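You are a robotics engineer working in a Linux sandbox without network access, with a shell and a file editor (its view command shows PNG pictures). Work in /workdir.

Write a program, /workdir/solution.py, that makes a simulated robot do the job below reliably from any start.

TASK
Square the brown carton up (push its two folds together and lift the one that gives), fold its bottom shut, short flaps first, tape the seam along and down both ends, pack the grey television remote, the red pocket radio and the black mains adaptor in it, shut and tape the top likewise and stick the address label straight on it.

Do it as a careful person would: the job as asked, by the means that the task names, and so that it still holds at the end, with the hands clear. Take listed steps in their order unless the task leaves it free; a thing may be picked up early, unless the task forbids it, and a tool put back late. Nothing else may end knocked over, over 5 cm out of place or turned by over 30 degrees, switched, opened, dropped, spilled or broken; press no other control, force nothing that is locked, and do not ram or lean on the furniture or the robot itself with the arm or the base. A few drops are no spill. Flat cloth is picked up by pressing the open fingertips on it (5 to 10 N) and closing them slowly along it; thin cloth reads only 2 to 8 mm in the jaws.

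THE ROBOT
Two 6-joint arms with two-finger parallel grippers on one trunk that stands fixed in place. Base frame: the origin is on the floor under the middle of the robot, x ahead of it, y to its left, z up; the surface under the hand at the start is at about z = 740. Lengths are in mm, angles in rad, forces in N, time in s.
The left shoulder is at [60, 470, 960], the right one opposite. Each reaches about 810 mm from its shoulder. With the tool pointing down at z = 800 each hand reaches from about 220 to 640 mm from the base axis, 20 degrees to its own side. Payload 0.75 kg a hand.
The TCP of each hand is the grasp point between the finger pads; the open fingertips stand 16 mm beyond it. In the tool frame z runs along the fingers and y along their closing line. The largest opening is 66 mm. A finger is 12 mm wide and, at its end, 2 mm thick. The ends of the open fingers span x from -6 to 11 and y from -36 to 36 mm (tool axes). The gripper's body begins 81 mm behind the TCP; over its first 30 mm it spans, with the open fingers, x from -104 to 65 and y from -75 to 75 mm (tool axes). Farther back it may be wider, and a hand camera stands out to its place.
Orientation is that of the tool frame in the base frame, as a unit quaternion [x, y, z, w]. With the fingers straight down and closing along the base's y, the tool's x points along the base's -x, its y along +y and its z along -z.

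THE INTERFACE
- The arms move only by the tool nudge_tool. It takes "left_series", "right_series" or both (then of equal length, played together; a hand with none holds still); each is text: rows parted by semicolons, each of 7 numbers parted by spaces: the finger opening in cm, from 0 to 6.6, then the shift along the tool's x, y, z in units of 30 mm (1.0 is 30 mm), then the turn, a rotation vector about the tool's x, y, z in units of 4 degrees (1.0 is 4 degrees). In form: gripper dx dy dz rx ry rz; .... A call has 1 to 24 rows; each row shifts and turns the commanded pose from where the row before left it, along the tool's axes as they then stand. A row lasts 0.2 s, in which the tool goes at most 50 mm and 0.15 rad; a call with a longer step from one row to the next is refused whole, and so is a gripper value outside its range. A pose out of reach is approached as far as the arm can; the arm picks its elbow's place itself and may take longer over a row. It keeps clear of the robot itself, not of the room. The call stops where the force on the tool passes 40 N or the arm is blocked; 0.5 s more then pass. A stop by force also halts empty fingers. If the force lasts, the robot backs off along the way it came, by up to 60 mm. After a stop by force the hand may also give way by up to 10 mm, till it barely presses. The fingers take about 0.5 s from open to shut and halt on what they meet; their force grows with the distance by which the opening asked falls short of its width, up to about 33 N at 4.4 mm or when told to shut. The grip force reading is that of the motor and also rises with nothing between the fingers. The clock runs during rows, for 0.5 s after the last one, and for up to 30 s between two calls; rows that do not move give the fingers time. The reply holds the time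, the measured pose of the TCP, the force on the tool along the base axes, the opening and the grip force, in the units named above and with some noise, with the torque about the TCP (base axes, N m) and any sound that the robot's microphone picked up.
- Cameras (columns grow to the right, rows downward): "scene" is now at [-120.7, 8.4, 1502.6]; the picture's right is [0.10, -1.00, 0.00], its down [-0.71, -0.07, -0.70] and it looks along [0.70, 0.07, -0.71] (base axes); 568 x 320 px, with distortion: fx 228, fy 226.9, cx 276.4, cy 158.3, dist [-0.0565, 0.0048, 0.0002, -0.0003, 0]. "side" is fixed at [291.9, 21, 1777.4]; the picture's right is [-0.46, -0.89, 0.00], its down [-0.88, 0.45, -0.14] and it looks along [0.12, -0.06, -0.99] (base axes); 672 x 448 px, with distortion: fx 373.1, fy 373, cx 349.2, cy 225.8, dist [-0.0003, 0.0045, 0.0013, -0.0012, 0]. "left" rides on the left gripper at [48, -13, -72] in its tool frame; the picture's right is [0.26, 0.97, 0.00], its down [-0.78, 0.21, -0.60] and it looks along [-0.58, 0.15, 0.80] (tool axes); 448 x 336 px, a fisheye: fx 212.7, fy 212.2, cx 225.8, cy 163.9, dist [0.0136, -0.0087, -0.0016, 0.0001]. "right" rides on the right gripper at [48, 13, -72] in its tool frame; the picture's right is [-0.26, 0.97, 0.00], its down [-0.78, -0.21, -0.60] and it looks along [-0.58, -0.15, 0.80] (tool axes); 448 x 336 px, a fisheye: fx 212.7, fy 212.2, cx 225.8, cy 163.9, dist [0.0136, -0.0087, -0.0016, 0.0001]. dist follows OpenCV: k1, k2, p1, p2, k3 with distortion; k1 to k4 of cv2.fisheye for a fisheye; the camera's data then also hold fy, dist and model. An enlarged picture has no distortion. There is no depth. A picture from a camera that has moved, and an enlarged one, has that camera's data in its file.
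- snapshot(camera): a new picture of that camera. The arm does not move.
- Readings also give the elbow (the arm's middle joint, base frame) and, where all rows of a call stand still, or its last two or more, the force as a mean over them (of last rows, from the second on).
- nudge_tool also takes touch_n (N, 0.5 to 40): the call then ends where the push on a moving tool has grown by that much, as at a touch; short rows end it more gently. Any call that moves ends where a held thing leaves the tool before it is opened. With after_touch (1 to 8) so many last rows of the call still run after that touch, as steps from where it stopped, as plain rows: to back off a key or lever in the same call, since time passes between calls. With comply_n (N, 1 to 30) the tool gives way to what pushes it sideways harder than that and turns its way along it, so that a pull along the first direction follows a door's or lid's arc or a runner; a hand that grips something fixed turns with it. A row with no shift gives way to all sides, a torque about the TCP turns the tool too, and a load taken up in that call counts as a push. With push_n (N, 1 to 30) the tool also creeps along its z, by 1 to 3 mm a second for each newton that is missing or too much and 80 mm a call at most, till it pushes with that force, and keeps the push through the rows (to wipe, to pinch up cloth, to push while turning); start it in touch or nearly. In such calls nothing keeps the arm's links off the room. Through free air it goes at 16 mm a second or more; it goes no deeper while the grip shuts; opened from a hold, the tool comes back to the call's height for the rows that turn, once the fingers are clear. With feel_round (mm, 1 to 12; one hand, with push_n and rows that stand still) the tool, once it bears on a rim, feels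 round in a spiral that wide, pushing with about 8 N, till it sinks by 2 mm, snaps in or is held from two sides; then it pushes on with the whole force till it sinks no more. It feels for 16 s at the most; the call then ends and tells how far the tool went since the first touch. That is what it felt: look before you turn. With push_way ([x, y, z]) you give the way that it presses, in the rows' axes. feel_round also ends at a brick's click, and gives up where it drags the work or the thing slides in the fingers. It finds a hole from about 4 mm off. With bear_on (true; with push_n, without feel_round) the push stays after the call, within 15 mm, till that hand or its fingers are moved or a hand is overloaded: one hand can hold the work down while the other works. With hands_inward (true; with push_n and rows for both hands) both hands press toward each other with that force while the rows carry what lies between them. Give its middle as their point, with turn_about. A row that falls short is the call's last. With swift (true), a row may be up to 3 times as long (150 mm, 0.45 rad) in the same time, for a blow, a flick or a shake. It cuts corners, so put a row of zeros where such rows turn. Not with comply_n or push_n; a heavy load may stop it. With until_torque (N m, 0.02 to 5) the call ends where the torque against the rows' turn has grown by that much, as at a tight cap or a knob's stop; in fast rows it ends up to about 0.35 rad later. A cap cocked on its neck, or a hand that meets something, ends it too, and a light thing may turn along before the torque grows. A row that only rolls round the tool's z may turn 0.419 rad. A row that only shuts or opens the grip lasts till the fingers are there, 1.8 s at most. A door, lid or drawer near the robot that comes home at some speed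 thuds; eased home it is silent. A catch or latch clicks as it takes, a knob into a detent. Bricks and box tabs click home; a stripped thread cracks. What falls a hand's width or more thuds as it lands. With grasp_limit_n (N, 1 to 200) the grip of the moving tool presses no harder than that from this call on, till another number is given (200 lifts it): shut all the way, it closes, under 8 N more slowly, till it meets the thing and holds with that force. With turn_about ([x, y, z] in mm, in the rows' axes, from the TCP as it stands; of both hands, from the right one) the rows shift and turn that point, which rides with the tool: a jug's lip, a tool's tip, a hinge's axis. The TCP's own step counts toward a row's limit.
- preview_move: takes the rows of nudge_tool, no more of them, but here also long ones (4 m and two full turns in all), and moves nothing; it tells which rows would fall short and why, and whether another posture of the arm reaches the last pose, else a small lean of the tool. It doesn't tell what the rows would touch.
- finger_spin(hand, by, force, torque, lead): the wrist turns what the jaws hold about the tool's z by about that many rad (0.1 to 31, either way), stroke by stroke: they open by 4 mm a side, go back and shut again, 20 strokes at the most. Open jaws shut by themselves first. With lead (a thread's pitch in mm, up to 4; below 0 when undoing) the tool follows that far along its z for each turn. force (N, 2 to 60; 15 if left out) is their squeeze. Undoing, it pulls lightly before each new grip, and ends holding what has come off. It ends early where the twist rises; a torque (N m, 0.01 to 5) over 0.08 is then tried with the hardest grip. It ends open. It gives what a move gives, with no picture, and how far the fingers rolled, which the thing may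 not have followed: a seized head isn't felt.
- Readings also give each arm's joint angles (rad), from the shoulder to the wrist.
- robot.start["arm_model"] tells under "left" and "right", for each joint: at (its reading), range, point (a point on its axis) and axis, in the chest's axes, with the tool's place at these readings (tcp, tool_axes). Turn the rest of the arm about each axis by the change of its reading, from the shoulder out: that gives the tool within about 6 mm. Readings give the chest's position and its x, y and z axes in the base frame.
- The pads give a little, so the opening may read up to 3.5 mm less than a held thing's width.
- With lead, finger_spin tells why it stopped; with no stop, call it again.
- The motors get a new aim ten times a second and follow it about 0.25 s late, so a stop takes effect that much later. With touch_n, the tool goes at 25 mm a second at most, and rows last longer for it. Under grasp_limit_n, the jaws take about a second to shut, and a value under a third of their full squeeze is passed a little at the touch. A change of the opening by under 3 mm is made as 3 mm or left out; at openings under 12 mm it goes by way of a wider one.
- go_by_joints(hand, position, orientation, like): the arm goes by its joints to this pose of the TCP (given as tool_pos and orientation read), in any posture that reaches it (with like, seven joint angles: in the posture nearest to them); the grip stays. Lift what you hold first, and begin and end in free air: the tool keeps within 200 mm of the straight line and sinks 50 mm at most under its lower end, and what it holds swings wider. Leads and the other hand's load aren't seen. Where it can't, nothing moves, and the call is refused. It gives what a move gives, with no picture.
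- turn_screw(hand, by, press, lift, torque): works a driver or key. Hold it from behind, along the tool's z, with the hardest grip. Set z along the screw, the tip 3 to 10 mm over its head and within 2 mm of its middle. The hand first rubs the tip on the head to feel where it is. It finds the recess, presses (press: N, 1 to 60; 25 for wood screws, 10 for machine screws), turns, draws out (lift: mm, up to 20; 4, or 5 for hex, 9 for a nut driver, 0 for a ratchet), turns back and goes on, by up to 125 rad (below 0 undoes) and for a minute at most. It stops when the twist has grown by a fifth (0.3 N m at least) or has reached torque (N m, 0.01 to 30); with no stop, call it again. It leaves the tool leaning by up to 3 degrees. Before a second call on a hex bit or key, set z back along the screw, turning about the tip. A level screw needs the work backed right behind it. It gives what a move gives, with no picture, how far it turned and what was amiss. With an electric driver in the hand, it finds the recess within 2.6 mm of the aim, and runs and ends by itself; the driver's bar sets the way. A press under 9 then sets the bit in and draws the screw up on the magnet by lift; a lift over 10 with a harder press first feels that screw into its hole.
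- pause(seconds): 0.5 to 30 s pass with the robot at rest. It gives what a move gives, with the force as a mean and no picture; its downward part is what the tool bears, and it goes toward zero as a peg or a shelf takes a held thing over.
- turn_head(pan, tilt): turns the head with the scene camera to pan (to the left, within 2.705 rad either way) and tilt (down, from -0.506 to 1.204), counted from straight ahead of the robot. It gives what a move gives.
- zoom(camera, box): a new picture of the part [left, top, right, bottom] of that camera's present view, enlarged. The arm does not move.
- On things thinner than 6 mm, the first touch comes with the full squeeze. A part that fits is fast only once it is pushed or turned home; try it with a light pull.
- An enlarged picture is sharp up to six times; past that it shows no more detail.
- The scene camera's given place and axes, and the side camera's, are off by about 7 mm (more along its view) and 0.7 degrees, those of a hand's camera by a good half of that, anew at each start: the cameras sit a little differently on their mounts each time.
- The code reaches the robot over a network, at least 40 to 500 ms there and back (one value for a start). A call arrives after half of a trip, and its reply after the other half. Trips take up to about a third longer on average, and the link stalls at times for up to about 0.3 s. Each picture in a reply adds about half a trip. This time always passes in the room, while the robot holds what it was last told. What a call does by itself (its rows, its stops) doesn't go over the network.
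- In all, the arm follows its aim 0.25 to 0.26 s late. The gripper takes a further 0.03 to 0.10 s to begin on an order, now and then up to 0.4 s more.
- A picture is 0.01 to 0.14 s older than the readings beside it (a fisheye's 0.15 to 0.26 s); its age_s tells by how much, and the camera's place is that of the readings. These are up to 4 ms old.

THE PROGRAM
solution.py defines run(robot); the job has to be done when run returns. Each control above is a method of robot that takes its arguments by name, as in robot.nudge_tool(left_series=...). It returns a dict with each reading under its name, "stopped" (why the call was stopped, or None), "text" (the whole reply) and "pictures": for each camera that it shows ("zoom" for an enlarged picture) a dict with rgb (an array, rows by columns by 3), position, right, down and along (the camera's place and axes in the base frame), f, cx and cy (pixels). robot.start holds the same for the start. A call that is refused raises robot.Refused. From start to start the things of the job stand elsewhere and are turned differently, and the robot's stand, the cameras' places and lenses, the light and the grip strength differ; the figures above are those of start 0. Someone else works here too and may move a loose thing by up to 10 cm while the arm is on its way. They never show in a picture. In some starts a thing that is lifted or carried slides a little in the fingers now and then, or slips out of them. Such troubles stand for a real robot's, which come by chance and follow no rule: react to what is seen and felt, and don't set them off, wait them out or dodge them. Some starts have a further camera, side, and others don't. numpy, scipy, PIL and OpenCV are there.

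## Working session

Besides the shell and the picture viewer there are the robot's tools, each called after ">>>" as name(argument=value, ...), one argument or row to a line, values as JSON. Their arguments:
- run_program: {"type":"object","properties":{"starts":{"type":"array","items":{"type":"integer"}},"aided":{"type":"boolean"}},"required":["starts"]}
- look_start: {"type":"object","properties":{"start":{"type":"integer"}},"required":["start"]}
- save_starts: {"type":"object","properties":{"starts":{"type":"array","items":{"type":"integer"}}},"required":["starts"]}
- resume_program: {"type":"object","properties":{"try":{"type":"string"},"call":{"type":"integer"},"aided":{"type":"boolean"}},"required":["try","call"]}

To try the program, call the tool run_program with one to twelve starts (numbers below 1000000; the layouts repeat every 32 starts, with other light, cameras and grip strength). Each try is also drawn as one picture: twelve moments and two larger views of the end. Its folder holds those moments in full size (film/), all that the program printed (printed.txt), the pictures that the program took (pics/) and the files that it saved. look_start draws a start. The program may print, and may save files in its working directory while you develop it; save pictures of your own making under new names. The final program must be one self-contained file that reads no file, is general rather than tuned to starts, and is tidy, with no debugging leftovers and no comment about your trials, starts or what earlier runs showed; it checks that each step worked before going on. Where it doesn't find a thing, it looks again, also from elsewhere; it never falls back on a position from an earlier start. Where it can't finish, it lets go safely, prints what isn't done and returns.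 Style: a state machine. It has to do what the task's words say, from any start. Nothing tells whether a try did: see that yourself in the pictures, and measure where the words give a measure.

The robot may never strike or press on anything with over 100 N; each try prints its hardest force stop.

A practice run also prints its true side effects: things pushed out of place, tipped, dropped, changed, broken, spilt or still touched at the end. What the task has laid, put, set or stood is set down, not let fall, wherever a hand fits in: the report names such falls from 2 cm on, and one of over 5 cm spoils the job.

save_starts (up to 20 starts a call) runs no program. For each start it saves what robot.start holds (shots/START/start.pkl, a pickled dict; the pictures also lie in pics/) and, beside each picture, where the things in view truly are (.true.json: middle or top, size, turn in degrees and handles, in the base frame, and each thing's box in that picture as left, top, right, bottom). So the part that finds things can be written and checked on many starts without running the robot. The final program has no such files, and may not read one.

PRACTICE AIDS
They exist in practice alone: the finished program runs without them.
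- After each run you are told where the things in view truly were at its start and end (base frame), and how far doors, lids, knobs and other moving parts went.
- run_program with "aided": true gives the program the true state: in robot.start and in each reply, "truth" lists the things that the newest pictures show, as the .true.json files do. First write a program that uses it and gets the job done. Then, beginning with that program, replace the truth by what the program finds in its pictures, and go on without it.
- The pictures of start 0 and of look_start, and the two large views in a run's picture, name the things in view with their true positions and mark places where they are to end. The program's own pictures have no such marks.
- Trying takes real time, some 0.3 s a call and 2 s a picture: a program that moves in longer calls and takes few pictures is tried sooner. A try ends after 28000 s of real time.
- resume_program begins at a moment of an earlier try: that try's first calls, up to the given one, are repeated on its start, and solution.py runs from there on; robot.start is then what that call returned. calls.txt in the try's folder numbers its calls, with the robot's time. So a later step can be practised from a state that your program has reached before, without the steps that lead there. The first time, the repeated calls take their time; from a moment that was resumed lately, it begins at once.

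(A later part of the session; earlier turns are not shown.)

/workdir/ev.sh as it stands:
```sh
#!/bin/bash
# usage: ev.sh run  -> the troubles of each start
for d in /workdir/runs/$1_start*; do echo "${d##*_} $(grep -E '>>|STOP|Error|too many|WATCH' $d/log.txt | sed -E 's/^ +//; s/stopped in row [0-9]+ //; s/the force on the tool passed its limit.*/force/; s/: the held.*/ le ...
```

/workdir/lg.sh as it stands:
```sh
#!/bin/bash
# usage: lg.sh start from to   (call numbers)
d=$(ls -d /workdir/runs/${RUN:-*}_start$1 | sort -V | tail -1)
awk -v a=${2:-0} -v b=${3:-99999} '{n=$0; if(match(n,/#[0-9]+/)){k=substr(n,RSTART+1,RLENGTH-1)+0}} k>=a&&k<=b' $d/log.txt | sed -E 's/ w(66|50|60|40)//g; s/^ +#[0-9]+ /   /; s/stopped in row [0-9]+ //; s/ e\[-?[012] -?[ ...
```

```bash
cd /workdir && ./ev.sh 089 2>&1 | cut -c1-220 | head -120
```

```text
start194 #100 STOP (right hand) left|#124 STOP (right hand) left|#162 roller [-0.  6.  0.] 0.89|#164 roller [ 2. -1.  0.] 0.89|#180 roller [ 5. 10.  0.] 0.79|#231 covered 1.0 1.0 1.0|#298 stowed remote [ 4. 37.  0.] 0 0.
start196 #101 STOP (right hand) left|#125 STOP (right hand) left|#162 roller [-1. -3.  0.] 0.86|#164 roller [-2.  0.  0.] 0.88|#179 roller [2. 3. 0.] 0.56|#229 covered 1.0 1.0 1.0|#286 pack: the radio is not to be seen|#
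start197 #113 STOP (right hand) left|#181 roller [ 2. 11.  0.] 0.88|#183 roller [4. 0. 0.] 0.85|#199 roller [6. 7. 0.] 0.62|#251 covered 1.0 1.0 1.0|#341 stowed remote [ 2. 37.  0.] 1 0.88|#380 stowed adaptor [ -5. -26. 
start202 #113 STOP (right hand) left|#137 STOP (right hand) left|#175 roller [14. 15.  0.] 0.85|#177 roller [-6.  1.  0.] 0.85|#194 roller [10. 12.  0.] 0.53|#247 covered 0.1 0.0 1.0|#278 roller [ 2. 13.  0.] 0.9|#280 ro
start204 #101 STOP (right hand) left|#158 STOP (right hand) left|#158 take_gun: the arm was (right hand) left|#172 STOP (right hand) left|#172 take_gun: the arm was (right hand) left|#224 covered 0.19 0.0 0.0|#256 roller
start206 #100 STOP (right hand) left|#124 STOP (right hand) left|#162 roller [-3.  5.  0.] 0.87|#164 roller [-2. -0.  0.] 0.85|#178 roller [10.  3.  0.] 0.61|#229 covered 1.0 1.0 1.0|#297 stowed remote [-2. 35.  0.] 0 0.
start207 #122 STOP (right hand) left|#160 roller [-4.  9.  0.] 0.87|#162 roller [-3. -0.  0.] 0.9|#179 roller [4. 7. 0.] 0.6|#230 covered 0.95 1.0 1.0|#335 stowed remote [ 3. 37.  0.] 0 0.8|#373 stowed adaptor [  3. -25.
start216 #101 STOP (right hand) left|#125 STOP (right hand) left|#163 roller [  2. -12.   0.] 0.76|#165 roller [-6.  3.  0.] 0.73|#182 roller [14. 12.  0.] 0.63|#231 covered 1.0 1.0 1.0|#286 pack: the radio is not to be 
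start217 #157 roller [6. 5. 0.] 0.89|#159 roller [ 7. -0.  0.] 0.87|#175 roller [12. 13.  0.] 0.65|#226 covered 0.29 0.0 1.0|#258 roller [7. 6. 0.] 0.88|#260 roller [7. 1. 0.] 0.87|#277 roller [14. 12.  0.] 0.68|#327 cov
start218 #101 STOP (right hand) left|#161 roller [ 4. 20.  0.] 0.87|#163 roller [3. 1. 0.] 0.89|#181 roller [13.  4.  0.] 0.57|#232 covered 0.86 1.0 1.0|#250 check_lid: a long flap has sprung up|#253 letting go: the arm 
start219 #101 STOP (right hand) left|#125 STOP (right hand) left|#163 roller [1. 8. 0.] 0.87|#165 roller [ 3. -0.  0.] 0.87|#182 roller [10. 10.  0.] 0.7|#234 covered 1.0 1.0 1.0|#294 STOP (left hand) left|#294 pack: the
start220 #122 STOP (right hand) left|#160 roller [-4.  2.  0.] 0.89|#162 roller [-4. -0.  0.] 0.88|#178 roller [10.  2.  0.] 0.56|#228 covered 1.0 1.0 1.0|#235 STOP (right hand): force|#300 stowed remote [ 3. 39.  0.] 0 
```

```bash
cd /workdir && cat src/e_job.py
```

```text
# ---------------------------------------------------------------- the job

# The state to go on from after a trouble, where it is not the same one.
RESUME = {'square': 'find_carton', 'arrange': 'find_carton', 'stand': 'find_carton', 'fold_long': 'check_tape',
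          'check_lid': 'check_tape', 'tape': 'fetch_gun', 'return_gun': 'fetch_gun',
          'turn_over': 'find_side', 'stick_label': 'check_label', 'press_label': 'check_label'}
STEPS = 'carton squared', 'bottom shut and taped', 'things packed', 'top shut and taped', 'label stuck on'


class Job:
    """The state machine. Each state is a method that does one step, checks it and names the next state."""

    def __init__(self, robot):
        self.arms = Arms(robot)
        self.eyes = Eyes(self.arms)
        self.state = 'survey'
        self.steps_done = 0
        self.setbacks, self.strips = collections.Counter(), collections.Counter()
        self.upright = self.gun_out = False
        self.flaps = [0, 0, 0, 0]
        self.packed = []
        self.skew = self.tilt = 0
        self.site = self.box = self.gun_home = self.carried = self.put_back = None

    def run(self):
        for _ in range(150):
            if self.state == 'done':
                return
            self.step()
        self.give_up()

    def step(self):
        try:
            self.state = getattr(self, self.state)()
        except Trouble as trouble:
            print('%s: %s' % (self.state, trouble))
            self.setbacks[self.state, self.upright] += 1
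            if self.setbacks[self.state, self.upright] > (12 if self.state == 'pack' else 4):
                self.state = self.give_up()
            else:
                self.let_go(('right',) if self.state == 'take_gun' else HANDS)
                self.state = RESUME.get(self.state, self.state)

    def give_up(self):
        self.let_go(HANDS)
        print('Not done: ' + ', '.join(STEPS[self.steps_done:]))
        return 'done'

    def let_go(self, hands):
        """Sets down what is held, and takes the hands up and out of the way."""
        arms = self.arms
        actions = [self.set_down] if arms.held else []
        for hand in hands:
            actions += [functools.partial(self.withdraw, hand), functools.partial(arms.park, hand)]
        for action in actions:
            try:
                action()
            except Trouble as trouble:
                print('letting go: %s' % trouble)
            arms.held = None

    def set_down(self):
        self.arms.grip(self.arms.held, 0)
        if self.arms.width(self.arms.held) > 8:
            self.put_back()

    def withdraw(self, hand):
        arms = self.arms
        if not arms.parked(hand):
            arms.grip(hand, min(66, arms.width(hand) + 14))
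            self.rise(hand, 1020 - arms.tip(hand)[2])

    def rise(self, hand, by):
        """Goes up, and as far towards the shoulder as the arm's reach asks."""
        p, axes = self.arms.target(hand)
        inward = unit(at_height(SHOULDER[hand] - p, 0))
        for back in range(0, 200, 10):
            if reaches(hand, [(p + max(by, 0) * Z + back * inward, axes)]):
                return self.arms.shift(hand, max(by, 0) * Z + back * inward)

    # ------------------------------------------------------------ setting the carton up

    def survey(self):
        self.eyes.calibrate()
        self.eyes.find('label')
        return 'arrange'

    def item_outlines(self):
        return np.concatenate([self.eyes.find(name).outline(*size[:2]) for name, size in ITEMS.items()])

    def choose_site(self, leftmost, yaw):
        """Where the carton is to stand: before the label feeder and clear of the things that go into it."""
        site = Place([np.clip(self.eyes.seen['label'].origin[0] - 254, 350, 405), leftmost, TABLE], yaw)
        room = site.local(self.item_outlines())[:, 1].min() - HALF_WIDE - 22
        self.site = Place(site.origin + min(0, room) * Y, site.yaw)

    @staticmethod
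    def backing(flat, across, up, tilt):
        """The left hand's pose beside the flat carton's left fold."""
        return by_tip(flat.at(0, HALF_FLAT + across, up), leaning(-flat.v, tilt, -flat.u))

    def arrange(self):
        """Slides the flat carton to where both hands have room and reach at its folds."""
        flat, items, label = self.eyes.find('flat carton'), self.item_outlines(), self.eyes.seen['label']
        gun = self.gun_home = self.eyes.find('gun')
        others = np.concatenate([Place(label.at(26), label.yaw).outline(130, 125), Place(gun.at(-120, -25), gun.yaw).outline(130, 30),
                                 gun.origin + circle(55, 0)[:, 0]])

        def room(place):
            """How much more room there is than the hands and the opening carton need."""
            left, right = (Place(place.at(0, side * HALF_FLAT), place.yaw) for side in (1, -1))
            return min(left.distance(items, 50, 80) - 2, right.distance(others, 20, 70) - 5, place.distance(items, 243, 373) - 22,
                       place.distance(others, 243, 373) - 8, place.origin[0] - max(label.origin[0] - 264, 365))

        def tilts(place, spare):
            return [tilt for tilt in (14, 18, 22, 26, 30)
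                    if reaches('left', [self.backing(place, 12, up, tilt) for up in (-2, 60)], spare)]

        if room(flat) > -2 * self.setbacks['slides'] and tilts(flat, 4) and abs(flat.yaw) < 16:
            self.tilt = tilts(flat, 4)[0]
            return 'square'
        self.setbacks['slides'] += 1
        require(self.setbacks['slides'] < 7, 'the flat carton does not go where there is room')
        places = [Place(flat.origin + [x, y, 0], yaw)
                  for x in range(-130, 41, 10) for y in range(-90, 91, 10) for yaw in range(-12, 13, 4)]
        costs = [60 * max(0, 10 - room(place)) + np.linalg.norm(place.origin - flat.origin) + 2 * abs(place.yaw - flat.yaw)
                 for place in places]
        nearest = [(costs[i], places[i]) for i in np.argsort(costs)[:300]]
        goal = min(nearest, key=lambda option: option[0] + 5 * min(tilts(option[1], 14), default=200))[1]
        if np.linalg.norm(goal.origin - flat.origin) + 2 * abs(goal.yaw - flat.yaw) < 12 and tilts(flat, 4):
            self.tilt = tilts(flat, 4)[0]
            return 'square'
        self.slide(flat, goal)
        self.eyes.seen['flat carton'] = goal
        return 'arrange'

    def slide(self, flat, goal):
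        """Presses the fingertips on the flat carton and rubs it to and fro, for it turns only while it slides."""
        arms, legs = self.arms, 1 + int(abs(goal.yaw - flat.yaw) / 2)
        way = [Place(flat.origin + (goal.origin - flat.origin) * k / legs + 11 * (-1)**k * X, flat.yaw + (goal.yaw - flat.yaw) * k / legs)
               for k in range(1, legs)]

        def on(place, up):
            return by_tip(place.at(0, -20, up), leaning(place.u, 0, place.v))

        arms.fly({'right': on(flat, 90)}, {'right': 66})
        arms.go('right', on(flat, 25))
        arms.creep({'right': [on(flat, 7)]})
        arms.press({'right': -12 * Z})
        arms.go('right', *[on(place, arms.tip('right')[2] - TABLE) for place in way + [goal]], speed=50, steady=True)
        arms.shift('right', 90 * Z)
        arms.park('right')

    def square(self):
        """The left hand backs one fold. The right pushes the other, lifts it and leads it over, past upright."""
        arms, flat = self.arms, self.eyes.seen['flat carton']
        pusher = leaning(flat.v, 11, flat.v)

        def left(across, up, tilt=0):
            return self.backing(flat, across, up, max(tilt, self.tilt))

        def right(across, up):
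            return by_tip(flat.at(0, across + 3 - HALF_FLAT, up), pusher)

        def arc(angle, up=0):
            return right((160.5 if angle < 70 else 163.5) - 140 * cosd(angle), 140.5 * sind(angle) + up)

        arms.fly({'left': left(12, 60), 'right': right(-2, 60)}, {'left': 40, 'right': 21})
        moved = self.eyes.shifted('flat carton', 8, 0.35)
        require(not moved, 'the flat carton has been moved')
        arms.move({'left': [left(12, 12)], 'right': [right(-2, 16)]}, speed=80)
        arms.creep({'left': [left(12, -2)], 'right': [right(-2, 3)]})
        arms.go('right', right(22, 3), right(30, 10), right(30, 31), right(32, 41), speed=40, steady=True)
        rise = ((25, 20, 0), (40, 28, 1), (55, 34, 3), (68, 38, 8), (78, 42, 16), (88, 46, 24), (96, 48, 28))
        arms.move({'right': [arc(angle) for angle, _, _ in rise],
                   'left': [left(12 - 0.15 * up, 2 + up, tilt) for _, tilt, up in rise]}, speed=70)
        arms.go('right', arc(96, -5))
        arms.go('left', left(82, 80, 48), left(150, 180, 35))
        arms.go('right', *[arc(angle) for angle in (100, 110, 120, 130)], speed=70)
        arms.call('pause', seconds=7)
        arms.go('right', *[arc(angle, 8) for angle in (120, 110, 100, 90, 80)], speed=60)
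        arms.shift('right', 100 * Z - 10 * flat.v)
        arms.park()
        return 'stand'

    def find_carton(self):
        """Sees whether the carton lies flat, lies open or stands."""
        flat = self.eyes.seen.get('flat carton', Place([450, -220, TABLE], 0))
        view = self.eyes.look(flat.at(up=60), 700)
        scores = {'arrange': SHAPES['flat carton'].locate(view, flat, 120, 30).score + 0.05,
                  'stand': fit_tube(view, Place(flat.at(0, 75), flat.yaw), 120).score}
        if self.site:
            scores['fold_short'] = fit_open_box(view, self.on_site(), 120, self.flaps).score
        return max(scores, key=scores.get)

    def stand(self):
        """Takes the lying tube by its upper bottom flap and stands it on its top flaps."""
        arms, flat = self.arms, self.eyes.seen['flat carton']
        tube = self.eyes.search('opened carton', fit_tube, Place(flat.at(0, 75), flat.yaw), 480, 0.55)
        require(abs(tube.lean) < 20, 'the carton is not square')
        self.steps_done = 1
        self.choose_site(-175, -10)
        pivot, goal = tube.at(121), self.site.at(0, HALF_WIDE)

        def pose(part, tip, back=0):
            axes = rot(Z, tube.yaw + (self.site.yaw - 90 - tube.yaw) * part) @ rot(Y, tip)
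            p = pivot + (goal - pivot) * min(1, 1.5 * part) + axes @ [-211 - back, 0, 155.3]
            return p, axes @ frame(rot(Y, 15 - tip / 6) @ X, -Z)

        def raised(pose, by):
            return pose[0] + by * Z, pose[1]

        arms.fly({'right': raised(pose(0, 0, 70), 120)}, {'right': 50})
        arms.go('right', pose(0, 0, 70))
        arms.creep({'right': [pose(0, 0)]}, speed=90)
        arms.grip('right', 0)
        arms.go('right', *[raised(pose(*step), 8) for step in ((0, 15), (0.15, 30), (0.4, 45), (0.65, 58), (0.85, 68), (1, 76))])
        arms.go('right', pose(1, 83))
        arms.creep({'right': [pose(1, 90)]})
        arms.grip('right', 40)
        arms.shift('right', 90 * Z)
        arms.park('right')
        self.box = self.on_site()
        self.find_box()
        return 'fold_short'

    # ------------------------------------------------------------ folding

    def on_site(self):
        """The middle of the rim, at the height of the upper long flaps' hinges, of a carton on its site."""
        return Place(self.site.at(up=WALL + (CARD if self.upright else FLAP)), self.site.yaw)

    def find_box(self, shut=False):
        guess = self.box or self.on_site()
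        if shut:
            self.box = self.eyes.search('shut carton', fit_shut_box, guess, 420, 0.37, (24, 110), self.eyes.look_twice)
        else:
            self.box = self.eyes.search('open carton', lambda *where: fit_open_box(*where, self.flaps), guess, 440, 0.55)
        return self.box

    def fold_short(self):
        for which, end in enumerate((-1, 1)):
            for creases in range(4):
                box = self.centred_box()
                angle = box.flaps[which] if self.flaps[which] else 0
                if angle > 72:
                    break
                require(creases < 3, 'a short flap does not stay down')
                self.crease_short(box, end, angle)
                self.arms.park('right')
                self.flaps[which] = 86
        return 'fold_long'

    def centred_box(self):
        """Finds the open carton. If it has strayed, takes it by its right long flap and drags it back to its site."""
        arms, box, site = self.arms, self.find_box(), self.on_site()
        if np.linalg.norm(box.origin - site.origin) < 22 and abs(box.yaw - site.yaw) < 8:
            return box

        def on_flap(place, angle, up=0):
            return by_tip(place.at(0, 55 * sind(angle) - 77, 55 * cosd(angle) - 4 + up), leaning(place.u, 0, place.v))

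        arms.fly({'right': on_flap(box, self.flaps[3], 70)}, {'right': 60})
        arms.creep({'right': [on_flap(box, self.flaps[3]), on_flap(box, 0)]})
        arms.grip('right', 0)
        arms.go('right', on_flap(site, 0), speed=50, spin=15, steady=True)
        arms.grip('right', 40)
        arms.shift('right', 70 * Z)
        arms.park('right')
        self.box, self.flaps[3] = site, self.flaps[3] / 3
        return self.find_box()

    def crease_short(self, box, end, start):
        """Turns a short flap in by pinching it, lays it flat and then overbends it, so that it stays down."""
        arms, out = self.arms, end * box.u
        lean = 0.12 if end > 0 else 0
        hinge = box.at(110 * end, 8 + 70 * lean, -4.5)

        def axes(tilt):
            return frame(out * sind(tilt) - Z * cosd(tilt) + lean * box.v, -box.u)

        def on_flap(angle, radius, tilt, opening, up=0):
            face = hinge + radius * (Z * cosd(angle) - out * sind(angle)) + CARD * (out * cosd(angle) + Z * sind(angle))
            return by_tip(face - opening / 2 * (out * cosd(tilt) + Z * sind(tilt)) + up * Z, axes(tilt))

        def over(inward, up):
            return by_tip(hinge - inward * out + up * Z, axes(0))

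        def creep(*poses):
            arms.creep({'right': poses})

        arms.fly({'right': over(start / 2, 100)}, {'right': 64 if start else 50})
        creep(over(start / 2 - 2, 54))
        arms.grip('right', 0)
        creep(*[on_flap(angle, 54, angle, CARD, -1) for angle in (8, 16, 25)])
        creep(*[on_flap(angle, 54, angle, CARD, -2) for angle in (33, 42, 52)])
        for opening, angle, radius, tilt in (16, 64, 50, 46), (34, 77, 46, 20), (45, 88, 44, 0):
            arms.grip('right', opening)
            creep(on_flap(angle, radius, tilt, opening))
        creep(on_flap(105, 43, 0, 45))
        arms.go('right', over(60, 30), over(45, 80), over(10, 80), grip=52)
        arms.go('right', over(10, 10), speed=90)
        creep(over(9, -24))
        arms.grip('right', 18)
        arms.call('pause', seconds=30)
        arms.grip('right', 44)
        arms.go('right', over(14, 100))

    def beside_flap(self, box, hand, angle, off=0.0, radius=55):
        """The pose with a fingertip on the outer face of a long flap, or off it."""
        side = 1 if hand == 'left' else -1
        tip = box.at(0, side * (75 - radius * sind(angle) + (9.5 + off) * cosd(angle)), radius * cosd(angle) + CARD * sind(angle))
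< truncated lines 315-582 >
...ose_site(-195, -7)
        lean = max(self.stretch(box), self.stretch(self.site))

        def hands(off, *steps):
            poses = {h: [] for h in HANDS}
            for roll, clear in steps:
                part, tilt = roll / 180, 86 + roll / 18
                height = HALF_LONG * sind(roll) + max(106 * cosd(roll), -65 * cosd(roll)) + clear
                axis = Place(at_height(box.origin + (self.site.origin - box.origin) * part, TABLE + height),
                             box.yaw + (self.site.yaw - box.yaw) * part)
                rolled = rot(Z, axis.yaw) @ rot(Y, 15 - roll) @ leaning(Y, tilt, X)
                poses['left'].append(by_tip(axis.at(0, HALF_WIDE + off + 3, 4), leaning(heading(axis.yaw - 90 + lean), 62, axis.u)))
                poses['right'].append(by_tip(axis.at(0, -HALF_WIDE - off), rolled))
            return poses

        def squeeze():
            return sum(side * (arms.pose(h)[0] - arms.target(h)[0]) @ box.v for h, side in zip(HANDS, (1, -1)))

        arms.fly({h: poses[0] for h, poses in hands(50, (0, 110)).items()}, {'left': 0, 'right': 64})
        arms.move(hands(25, (0, 3)))
        arms.creep(hands(8, (0, 0)))
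        off = -2
        for _ in range(4):
            arms.move(hands(off, (0, 0)), speed=30, steady=True)
            if squeeze() > 9:
                break
            off -= (11 - squeeze()) / 2
        arms.move(hands(off, (0, 25)), speed=80, steady=True)
        for rolls in np.arange(15, 181, 15).reshape(6, 2):
            arms.move(hands(off, *[(roll, 22) for roll in rolls]), speed=100, spin=30, steady=True)
        arms.move(hands(off, (180, -1)), speed=40, steady=True)
        arms.move(hands(22, (180, 4)), speed=60)
        arms.move(hands(45, (180, 130)))
        arms.park()
        return 'find_side'

    def find_side(self):
        """Sees whether the taped bottom is still up or the carton stands on it."""
        view = self.eyes.look(self.site.at(up=100), 650)
        taped = fit_shut_box(view, self.box, 110)
        upright = fit_open_box(view, Place(self.site.at(up=WALL + CARD), self.site.yaw), 110, [0, 0, 0, 0])
        if view.taped(taped, SEAM) > 0.6 and taped.score > upright.score:
            self.box = taped
            self.setbacks['turns'] += 1
            require(self.setbacks['turns'] < 4, 'the carton does not turn over')
            return 'turn_over'
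        require(upright.score > 0.55, 'the carton does not stand on its bottom')
        self.upright, self.box, self.flaps = True, upright, [0, 0, 0, 0]
        return 'spread'

    def spread(self):
        """Bends the long flaps outward, which makes room for the hand."""
        arms, box = self.arms, self.centred_box()

        def both(*steps):
            return {h: [self.beside_flap(box, h, angle * part, *rest) for angle, *rest in steps] for h, part in zip(HANDS, (0.72, 1))}

        inside = {h: poses[0] for h, poses in both((0, -38)).items()}
        arms.fly({h: (p + 60 * Z, axes) for h, (p, axes) in inside.items()}, {'left': 60, 'right': 50})
        arms.move(both((0, -38)))
        arms.move(both((-15, -22), (-30, -22), (-45, -22, 50), (-60, -30, 45)), speed=60)
        arms.call('pause', seconds=2)
        arms.move({h: [(arms.target(h)[0] + 110 * Z, arms.target(h)[1])] for h in HANDS})
        arms.park()
        self.flaps[2:] = -15, -28
        return 'pack'

    def way_to(self, hand, item, along, twist, tilt):
        """Tool poses down to a grip on a thing beside the carton, keeping off the edge of its open flap."""
        place = Place(item.at(along), item.yaw + twist)
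        across = self.box.local(place.origin)[1]
        entry = place.origin + np.sign(across) * max(0, 188 - abs(across)) * self.box.v
        high = entry + (205 * Z - 50 * self.box.v if hand == 'right' else 140 * Z)
        tips = high, entry + 120 * Z, entry + 45 * Z, place.at(up=45), place.at(up=7)
        return [by_tip(tip, leaning(place.u, tilt, place.v)) for tip in tips]

    def pack(self):
        """The right hand stows what it can take, and the left passes it the rest. The radio goes in last, on top."""
        box = self.find_box()
        if self.carried and not self.lies_outside(self.carried):
            self.packed.append(self.carried)
        self.carried = None
        items = {name: self.eyes.find(name) for name in ITEMS if name not in self.packed}
        if not items:
            self.steps_done = 3
            return 'fold_short'

        def takes(hand, name, item, along, twist, tilt):
            fingers = Place(item.at(along), item.yaw + twist).grid((-10 - tilt / 2, 0, 10), (-40, -33, 33, 40))
            return gap(items, name, fingers) > 3 and reaches(hand, self.way_to(hand, item, along, twist, tilt))

        def relays(name):
            length, width, _ = ITEMS[name]
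            for across, ahead in itertools.product((195, 210, 180, 165, 225, 240), (0, 20, 40, 60)):
                relay = Place(at_height(box.at(length / 2 - 115 + ahead, across), TABLE), 0)
                outline = relay.grid(np.linspace(-length, length, 16) / 2, (-width / 2 - 10, 0, width / 2 + 10))
                if gap(items, name, outline) > 3 and takes('right', name, relay, *GRIP):
                    yield relay

        due = sorted(items.keys() - {'radio'} or items, key=lambda name: items[name].origin[1] + 0.5 * items[name].origin[0])
        in_the_way = [name for name in items if name not in due and box.local(items[name].origin)[1] > 0]
        for names in due, in_the_way:
            for name in names:
                if takes('right', name, items[name], *GRIP):
                    if name in due:
                        self.stow(name, items[name])
                    else:
                        self.shift_item('right', name, items[name], GRIP)
                    return 'pack'
            for off, name, twist, tilt in itertools.product((0, 0.1, -0.1, 0.2, -0.2, 0.3, -0.3), names, (0, -12, -24), (0, 10, 20, 30, 38)):
                grip = off * ITEMS[name][0], twist, tilt
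                if (ITEMS[name][1] < 50 or not twist) and takes('left', name, items[name], *grip):
                    for relay in relays(name):
                        if takes('left', name, relay, grip[0], 0, tilt):
                            self.shift_item('left', name, items[name], grip, relay)
                            return 'pack'
        self.push_apart(items)
        raise Trouble('there was no room to take the things')

    def push_apart(self, items):
        """Pushes one of the things along its length, to where it has the most room."""
        feeder, pushes = self.eyes.seen['label'].origin[0], []
        for name, way, by, hand, tilt in itertools.product(items, (1, -1), (40, 70, 100), HANDS, (0, 20)):
            item, (length, width, _) = items[name], ITEMS[name]
            start, end, goal = (Place(item.at(way * along), item.yaw) for along in (-length / 2 - 25, by - length / 2 - 8, by))
            tips = start.at(up=150), start.at(up=10), end.at(up=10), end.at(-10 * way, 0, 150)
            poses = [by_tip(tip, leaning(item.u, tilt, item.v)) for tip in tips]
            free = gap(items, name, start.outline(24, 30)) > 5 and min(abs(self.box.local(tip)[1]) for tip in tips) > 160
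            if free and 75 + length / 2 < feeder - goal.origin[0] < 365 - length / 2 and reaches(hand, poses):
                pushes.append((min(30, gap(items, name, goal.outline(length, width))) - by / 20 - tilt / 20, hand, poses))
        if pushes:
            _, hand, poses = max(pushes, key=lambda push: push[0])
            self.arms.fly({hand: poses[0]}, {hand: 20})
            self.arms.go(hand, *poses[1:], speed=70)

    def lies_outside(self, name):
        try:
            return self.box.distance(self.eyes.find(name).origin[None], 2 * HALF_LONG, 2 * HALF_WIDE) > 0
        except Trouble:
            return False

    def pick(self, hand, name, item, grip):
        """Takes a thing across its width and lifts it. Gives the fingertips' height over its underside.

        Close beside the carton the hand brushes its flap, so the carton is then looked for again.
        """
        arms = self.arms
        way = self.way_to(hand, item, *grip)
        arms.fly({hand: way[0]}, {hand: 66})
        arms.go(hand, way[1])
        way = self.way_to(hand, self.eyes.confirm(name, hand), *grip)
        arms.go(hand, *way[2:4])
        arms.settle(hand, within=1.5)
        arms.creep({hand: way[4:]})
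        height = arms.tip(hand)[2] - TABLE
        require(height < ITEMS[name][2] - 6, 'a finger is not down beside the %s' % name)
        arms.grip(hand, 0, rows=4)
        self.check_hold(hand, name, ITEMS[name][1])

        def put_back():
            if np.linalg.norm(arms.pose(hand)[0] - way[3][0]) > 90:
                self.rise(hand, TABLE + 205 - arms.tip(hand)[2])
                arms.go(hand, *way[:2])
            arms.go(hand, *way[2:])
            arms.grip(hand, 66)
            arms.go(hand, *way[3::-1])

        arms.held, self.put_back = hand, put_back
        arms.go(hand, *way[3:1:-1])
        self.check_hold(hand, name, ITEMS[name][1])
        if hand == 'right':
            arms.go(hand, *way[1::-1])
            if abs(self.box.local(item.origin)[1]) < 175:
                arms.play({hand: swing(arms.aim[hand], PARK[hand])})
                self.find_box()
        return height

    def shift_item(self, hand, name, item, grip, spot=None):
        """Sets a thing down on a spot, or else on the carton's right."""
        arms = self.arms
        height = self.pick(hand, name, item, grip)
        spot = spot or Place(at_height(self.box.at(10, -205), TABLE), 0)
        way = self.way_to(hand, spot, grip[0], 0, grip[2])
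        arms.go(hand, *way[0 if hand == 'right' else 2:4])
        self.check_hold(hand, name, ITEMS[name][1])
        arms.creep({hand: [by_tip(spot.at(grip[0], 0, height - 1), way[4][1])]})
        arms.held, self.eyes.seen[name] = None, spot
        arms.grip(hand, 66)
        arms.go(hand, *way[3::-1])
        arms.park(hand)

    def stow(self, name, item):
        arms = self.arms
        across, turn, bed, lean = STOWED[name]
        height = self.pick('right', name, item, GRIP)
        floor = Place(at_height(self.box.origin, TABLE + 2 * CARD), self.box.yaw)
        axes = rot(floor.u, lean) @ rot(Z, turn) @ leaning(floor.u, GRIP[2], floor.v)
        down = [by_tip(floor.at(0, across * part, up), axes) for part, up in ((0.6, 200), (0.8, 100), (1, 35 + bed))]
        self.carried = name
        arms.go('right', down[0])
        self.check_hold('right', name, ITEMS[name][1])
        arms.go('right', *down[1:], speed=90)
        arms.creep({'right': [by_tip(floor.at(0, across, bed + height + abs(lean) / 3), axes)]}, speed=40)
        arms.held = None
        arms.grip('right', min(66, ITEMS[name][1] + 12))
        arms.go('right', *down[::-1])
        arms.grip('right', 66)
        stowed = SHAPES[name].locate(self.eyes.snapshot('right'), Place(floor.at(0, across, bed), floor.yaw + turn), 50, 30)
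        print('stowed', name, floor.local(stowed.origin).round(), round(stowed.yaw - floor.yaw), round(stowed.score, 2))
        arms.park('right')
        if stowed.score > 0.65:
            self.packed.append(name)
            self.carried = None

    # ------------------------------------------------------------ labelling

    def take_label(self):
        """Gets a finger under the end that stands out from the feeder, bends that end up, pinches it and peels."""
        arms, label = self.arms, self.eyes.find('label')
        axes = leaning(label.u, 35, -label.u)

        def under(bend, opening, back=0.0, up=0.0, lean=0):
            end = label.at(22 * (1 - cosd(bend)) - 57 - back, 0, 22 * sind(bend) + up)
            return end - 2 * axes[:, 2] - opening / 2 * axes[:, 1], rot(label.v, -lean) @ axes @ rot(Y, -self.skew)

        peeling = (50, 0, -5, 20), (50, 0, -20, 90, 13), (50, 0, 10, 140, 13)
        for self.skew in 0, 4, 8, 12, 16:
            if reaches('right', [under(*step) for step in ((50, 30),) + peeling], 5):
                break
        arms.fly({'right': under(0, 30, 40, 100)}, {'right': 30})
        arms.go('right', under(0, 30, 22, 20))
        arms.creep({'right': [under(0, 30, 18)]})
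        arms.creep({'right': [under(0, 30)]})
        arms.creep({'right': [under(20, 30), under(35, 30), under(50, 30)]}, speed=30)
        arms.creep({'right': [under(50, 0, 0, 2)]}, {'right': 0}, speed=30)
        arms.grip('right', 0)
        arms.go('right', *[under(*step) for step in peeling], speed=50)
        return 'stick_label'

    def label_place(self):
        return Place(self.box.at(0, 27, CARD), self.box.yaw)

    def stick_label(self):
        """Sets the label's free end on the lid, lays the rest down towards the robot and draws the fingers off."""
        arms, spot = self.arms, self.label_place()

        def holding(along, up, tilt=58):
            p, axes = by_tip(spot.at(along, 0, up), leaning(spot.u, tilt, -spot.u))
            return p, axes @ rot(Y, -self.skew)

        arms.go('right', holding(30, 130, 35), holding(-5, 95))
        for angles in (45,), (60, 74), (86,):
            arms.creep({'right': [holding(62 - 99 * sind(angle), 99 * cosd(angle) + 2) for angle in angles]})
        arms.grip('right', 12)
        arms.creep({'right': [holding(-48, 11), holding(-75, 11)]}, speed=40)
        arms.shift('right', 70 * Z)
        return 'press_label'

    def press_label(self):
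        """Presses the label on, spot by spot, along its sides and along its middle."""
        arms, spot = self.arms, self.label_place()

        def on(along, up):
            return by_tip(spot.at(along, 0, up), leaning(spot.u, 0, spot.v))

        arms.fly({'right': on(0, 70)}, {'right': 56})
        for opening in 56, 18:
            arms.go('right', on(0, 15), grip=opening)
            arms.creep({'right': [on(0, -3)]})
            arms.press({'right': -9 * Z})
            along = 0
            for following in 16, 32, 48, -16, -32, -48:
                arms.go('right', on(along, 18), on(following, 18), on(following, -3), on(following, -3), steady=True)
                along = following
            arms.go('right', on(along, 20))
        arms.go('right', on(0, 120))
        arms.park()
        return 'check_label'

    def check_label(self):
        self.find_box(shut=True)
        spot = self.label_place()
        label = SHAPES['stuck label'].locate(self.eyes.look(spot.origin, 300), spot, 50, 30)
        if label.score < 0.7:
            self.setbacks['labels'] += 1
            require(self.setbacks['labels'] < 4, 'the label is not on the carton')
            return 'take_label'
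        if abs(label.yaw - spot.yaw) > 5:
            print('Not done: the label is %.0f degrees askew' % abs(label.yaw - spot.yaw))
        return 'done'


def run(robot):
    Job(robot).run()
```

```bash
cd /workdir && for s in 194 196 216 219; do echo "--- $s"; grep -nE '>>|==|STOP|HELD|slip' runs/089_start$s/log.txt | cut -c1-170 | awk '/spread/{f=1} f' | head -24; done; cat st.sh; ls runs/089_start196 runs/089_start196/data | head -80
```

```text
--- 194
236:== spread call 251 t 501
243:== pack call 259 t 523
261:== pack call 276 t 548
283:  #298 >> stowed remote [ 4. 37.  0.] 0 0.8
285:== pack call 299 t 584
305:== pack call 317 t 611
311:  #325 >> pack: the radio is not to be seen
314:== pack call 327 t 626
320:  #335 >> pack: the radio is not to be seen
323:== pack call 337 t 641
329:  #345 >> pack: the radio is not to be seen
332:== pack call 347 t 656
338:  #355 >> pack: the radio is not to be seen
341:== pack call 357 t 672
347:  #365 >> pack: the radio is not to be seen
350:== pack call 367 t 687
356:  #375 >> pack: the radio is not to be seen
359:== pack call 377 t 702
365:  #385 >> pack: the radio is not to be seen
368:== pack call 387 t 718
374:  #395 >> pack: the radio is not to be seen
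377:== pack call 397 t 733
383:  #405 >> pack: the radio is not to be seen
386:== pack call 407 t 749
--- 196
234:== spread call 251 t 484
241:== pack call 258 t 506
262:== pack call 277 t 533
269:  #286 >> pack: the radio is not to be seen
272:== pack call 288 t 547
279:  #297 >> pack: the radio is not to be seen
282:== pack call 299 t 561
289:  #308 >> pack: the radio is not to be seen
292:== pack call 310 t 575
299:  #319 >> pack: the radio is not to be seen
302:== pack call 321 t 589
309:  #330 >> pack: the radio is not to be seen
312:== pack call 332 t 603
319:  #341 >> pack: the radio is not to be seen
322:== pack call 343 t 616
329:  #352 >> pack: the radio is not to be seen
332:== pack call 354 t 630
339:  #363 >> pack: the radio is not to be seen
342:== pack call 365 t 645
349:  #374 >> pack: the radio is not to be seen
352:== pack call 376 t 659
359:  #385 >> pack: the radio is not to be seen
362:== pack call 387 t 673
369:  #396 >> pack: the radio is not to be seen
--- 216
233:== spread call 251 t 504
240:== pack call 258 t 526
261:== pack call 277 t 554
268:  #286 >> pack: the radio is not to be seen
271:== pack call 288 t 569
278:  #297 >> pack: the radio is not to be seen
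281:== pack call 299 t 583
288:  #308 >> pack: the radio is not to be seen
291:== pack call 310 t 598
298:  #319 >> pack: the radio is not to be seen
301:== pack call 321 t 614
308:  #330 >> pack: the radio is not to be seen
311:== pack call 332 t 629
318:  #341 >> pack: the radio is not to be seen
321:== pack call 343 t 644
328:  #352 >> pack: the radio is not to be seen
331:== pack call 354 t 659
338:  #363 >> pack: the radio is not to be seen
341:== pack call 365 t 674
348:  #374 >> pack: the radio is not to be seen
351:== pack call 376 t 690
358:  #385 >> pack: the radio is not to be seen
361:== pack call 387 t 705
368:  #396 >> pack: the radio is not to be seen
--- 219
238:== spread call 255 t 495
245:== pack call 262 t 516
264:== pack call 280 t 550
278:     #294 STOP stopped in row 3 (left hand): the held thing left the tool; the commanded pose is now the 
279:  #294 >> pack: the arm was stopped in row 3 (left hand): the held thing left the tool; the commanded pose is now the measured one
285:== pack call 301 t 576
299:     #315 STOP stopped in row 4 (left hand): the held thing left the tool; the commanded pose is now the 
300:  #315 >> pack: the arm was stopped in row 4 (left hand): the held thing left the tool; the commanded pose is now the measured one
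306:== pack call 322 t 603
326:== pack call 341 t 628
346:  #361 >> stowed remote [ 5. 40.  0.] 1 0.76
348:== pack call 362 t 661
365:== pack call 378 t 686
386:  #399 >> stowed adaptor [  6. -26.   0.] 0 0.73
388:== pack call 400 t 719
400:  #411 >> pack: the radio is not in the jaws
405:== pack call 415 t 740
411:  #423 >> pack: the radio is not to be seen
414:== pack call 425 t 752
420:  #433 >> pack: the radio is not to be seen
423:== pack call 435 t 764
429:  #443 >> pack: the radio is not to be seen
432:== pack call 445 t 775
438:  #453 >> pack: the radio is not to be seen
#!/bin/bash
# usage: st.sh RUN start from to  -> compact log
RUN=$1 W=${W:-170} bash lg.sh $2 $3 $4 | sed -E 's/ F\[[^]]*\]//g; s/(crease_short|fold_long|tape_far_end|tape_near_end|tape_seam|turn_over|take_gun)://; s/the force on the tool passed its limit at/force/; s/\(the readings.*//; s/: the held thing left.*/ left/'
runs/089_start196:
calls.txt
data
film
film.png
log.txt
pics
printed.txt
solution.py

runs/089_start196/data:
033_label.pkl
035_flat-carton.pkl
037_remote.pkl
039_radio.pkl
041_adaptor.pkl
043_gun.pkl
051_flat-carton.pkl
052_remote.pkl
053_radio.pkl
054_adaptor.pkl
055_gun.pkl
068_after-square.pkl
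069_opened-carton.pkl
070_remote.pkl
071_radio.pkl
072_adaptor.pkl
084_open-carton.pkl
085_open-carton.pkl
108_open-carton.pkl
109_open-carton.pkl
132_open-carton.pkl
149_shut-carton.pkl
150_after-check_lid.pkl
151_gun.pkl
155_gun.pkl
205_after-tape.pkl
217_misc.pkl
222_shut-carton.pkl
229_after-check_tape.pkl
230_remote.pkl
231_radio.pkl
232_adaptor.pkl
251_after-find_side.pkl
252_open-carton.pkl
259_open-carton.pkl
260_remote.pkl
261_radio.pkl
262_adaptor.pkl
266_adaptor.pkl
278_open-carton.pkl
279_remote.pkl
286_radio.pkl
289_open-carton.pkl
290_remote.pkl
297_radio.pkl
300_open-carton.pkl
301_remote.pkl
308_radio.pkl
311_open-carton.pkl
312_remote.pkl
319_radio.pkl
322_open-carton.pkl
323_remote.pkl
330_radio.pkl
333_open-carton.pkl
334_remote.pkl
341_radio.pkl
344_open-carton.pkl
345_remote.pkl
352_radio.pkl
355_open-carton.pkl
356_remote.pkl
363_radio.pkl
366_open-carton.pkl
367_remote.pkl
374_radio.pkl
377_open-carton.pkl
378_remote.pkl
385_radio.pkl
```

View /workdir/runs/089_start196/film.png

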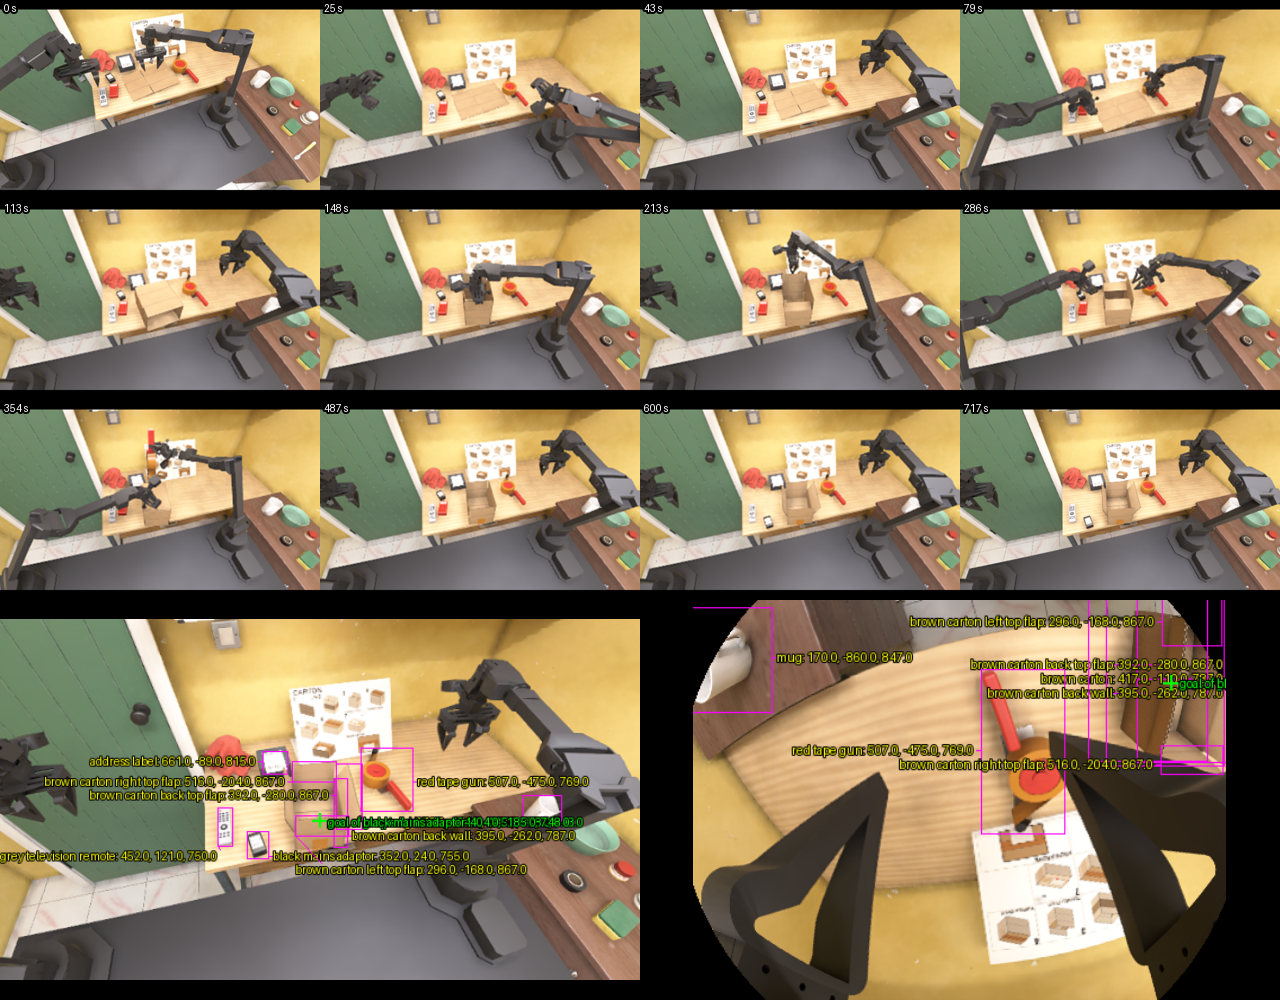

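```bash
cd /workdir && sed -n 241,270p runs/089_start196/log.txt | cut -c1-260; echo; sed -n 285,311p runs/089_start194/log.txt | cut -c1-260; ls runs/089_start196/film runs/089_start196/pics | head -40; cat lg.sh
```

```text
== pack call 258 t 506
  #259 see open carton (1) [405 -185] y-10 s0.70 [22 -2 -15 -30]
  #260 see remote (1) [454 120] y-0 s0.84
  #261 see radio (1) [477 44] y-12 s0.86
  #262 see adaptor (1) [599 50] y18 s0.88
#263 pick:730 |L[598 49 881] e[-1 -0 1] F[-19 19 0] w66
#264 pick:731 |L[599 49 860] e[-1 -0 0] F[3 -2 6] w66
#265 pick:732 |L[599 49 860] e[-0 -1 0] F[3 -2 5] w66
  #266 see adaptor (1) [598 50] y18 s0.76
#267 pick:733 |L[598 48 785] e[-0 -2 1] F[1 -3 5] w66
#268 pick:734 |L[594 51 776] e[-4 1 -9] F[20 -23 -9] w66
#269 pick:734 |L[599 50 787] e[1 0 2] F[1 -1 -8] w66
#270 pick:735 |L[603 48 757] e[4 -2 10] F[-12 14 6] w66
#271 pick:738 |L[603 48 756] e[5 -2 9] F[-6 7 6] w47
#272 pick:750 |L[596 52 775] e[-2 1 -10] F[19 -19 -11] w47
     #273 heard: thud
#273 shift_item:765 |L[362 22 778] e[1 2 -7] F[7 -15 -12] w47
#274 shift_item:767 |L[359 20 761] e[-2 0 5] F[-0 0 4] w47
#275 shift_item:769 |L[359 20 761] e[-2 -0 4] F[-0 1 4] w66
#276 shift_item:770 |L[358 18 875] e[-3 -2 -5] F[1 -0 -8] w66
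#277 shift_item:771 |L[328 400 1054] e[-1 -2 -0] F[11 -4 5] w66
== pack call 277 t 533
  #278 see open carton (1) [405 -184] y-10 s0.70 [22 -2 -14 -30]
  #279 see remote (1) [454 119] y0 s0.83
#283 pack:664 |R[370 -92 1011] e[1 -3 -3] F[-15 -19 -9] w66
#284 pack:664 |R[369 -90 1011] e[-0 -1 -3] F[-14 -20 -9] w66
#286 pack:664 |R[329 -539 1057] e[0 0 2] F[11 -2 8] w66
  #286 see radio (4)
  #286 >> pack: the radio is not to be seen
#287 let_go:59 |L[325 401 1054] e[-3 -0 -1] F[6 -2 1] w66

== pack call 299 t 584
  #300 see open carton (1) [347 -183] y-9 s0.67 [-1 4 -14 -27]
  #301 see radio (1) [371 88] y169 s0.87
  #302 see adaptor (1) [516 132] y-144 s0.87
#303 pick:730 |L[515 131 880] e[-1 -1 0] F[-24 19 -4] w66
#304 pick:731 |L[515 130 859] e[-1 -1 -1] F[6 -4 5] w66
#305 pick:732 |L[515 130 858] e[-2 -1 -2] F[5 -5 5] w66
  #306 see adaptor (1) [520 130] y34 s0.90
#307 pick:733 |L[520 128 785] e[-0 -2 -0] F[5 -4 6] w66
#308 pick:734 |L[518 132 780] e[-2 2 -5] F[19 -14 -1] w66
#309 pick:734 |L[520 131 785] e[0 0 0] F[15 -10 -6] w66
#310 pick:735 |L[521 132 752] e[1 1 5] F[-0 1 4] w66
#311 pick:738 |L[521 132 751] e[1 1 4] F[5 -3 6] w45
#312 pick:750 |L[519 133 777] e[-1 2 -8] F[4 -3 -10] w45
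#313 shift_item:765 |L[301 25 778] e[-0 3 -7] F[12 -22 -7] w45
     #314 heard: thud, thud
#314 shift_item:767 |L[302 20 755] e[1 -2 4] F[-0 1 4] w45
#315 shift_item:769 |L[303 20 755] e[1 -2 4] F[-3 7 4] w66
#316 shift_item:770 |L[302 22 875] e[0 -0 -5] F[-1 2 -9] w66
#317 shift_item:771 |L[329 400 1053] e[-0 -1 -1] F[12 -4 6] w66
== pack call 317 t 611
  #318 see open carton (1) [348 -180] y-8 s0.70 [-1 4 -12 -26]
#322 pack:664 |R[292 -60 1017] e[4 1 3] F[-9 -15 -8] w66
#323 pack:664 |R[290 -58 1017] e[2 3 3] F[-3 -7 -1] w66
#325 pack:664 |R[330 -538 1056] e[1 1 1] F[11 -2 4] w66
  #325 see radio (4)
  #325 >> pack: the radio is not to be seen
runs/089_start196/film:
00_0s.png
01_25s.png
02_43s.png
03_79s.png
04_113s.png
05_148s.png
06_213s.png
07_286s.png
08_354s.png
09_487s.png
10_600s.png
11_717s.png

runs/089_start196/pics:
000_left.json
000_left.png
000_right.json
000_right.png
000_scene.json
000_scene.png
000_side.json
000_side.png
004_left.json
004_left.png
005_right.json
005_right.png
007_left.json
007_left.png
008_right.json
008_right.png
011_left.json
011_left.png
012_right.json
012_right.png
015_left.json
015_left.png
016_right.json
016_right.png
019_left.json
#!/bin/bash
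# usage: lg.sh start from to   (call numbers)
d=$(ls -d /workdir/runs/${RUN:-*}_start$1 | sort -V | tail -1)
awk -v a=${2:-0} -v b=${3:-99999} '{n=$0; if(match(n,/#[0-9]+/)){k=substr(n,RSTART+1,RLENGTH-1)+0}} k>=a&&k<=b' $d/log.txt | sed -E 's/ w(66|50|60|40)//g; s/^ +#[0-9]+ /   /; s/stopped in row [0-9]+ //; s/ e\[-?[012] -?[012] -?[012]\]//g' | cut -c1-${W:-190}
```

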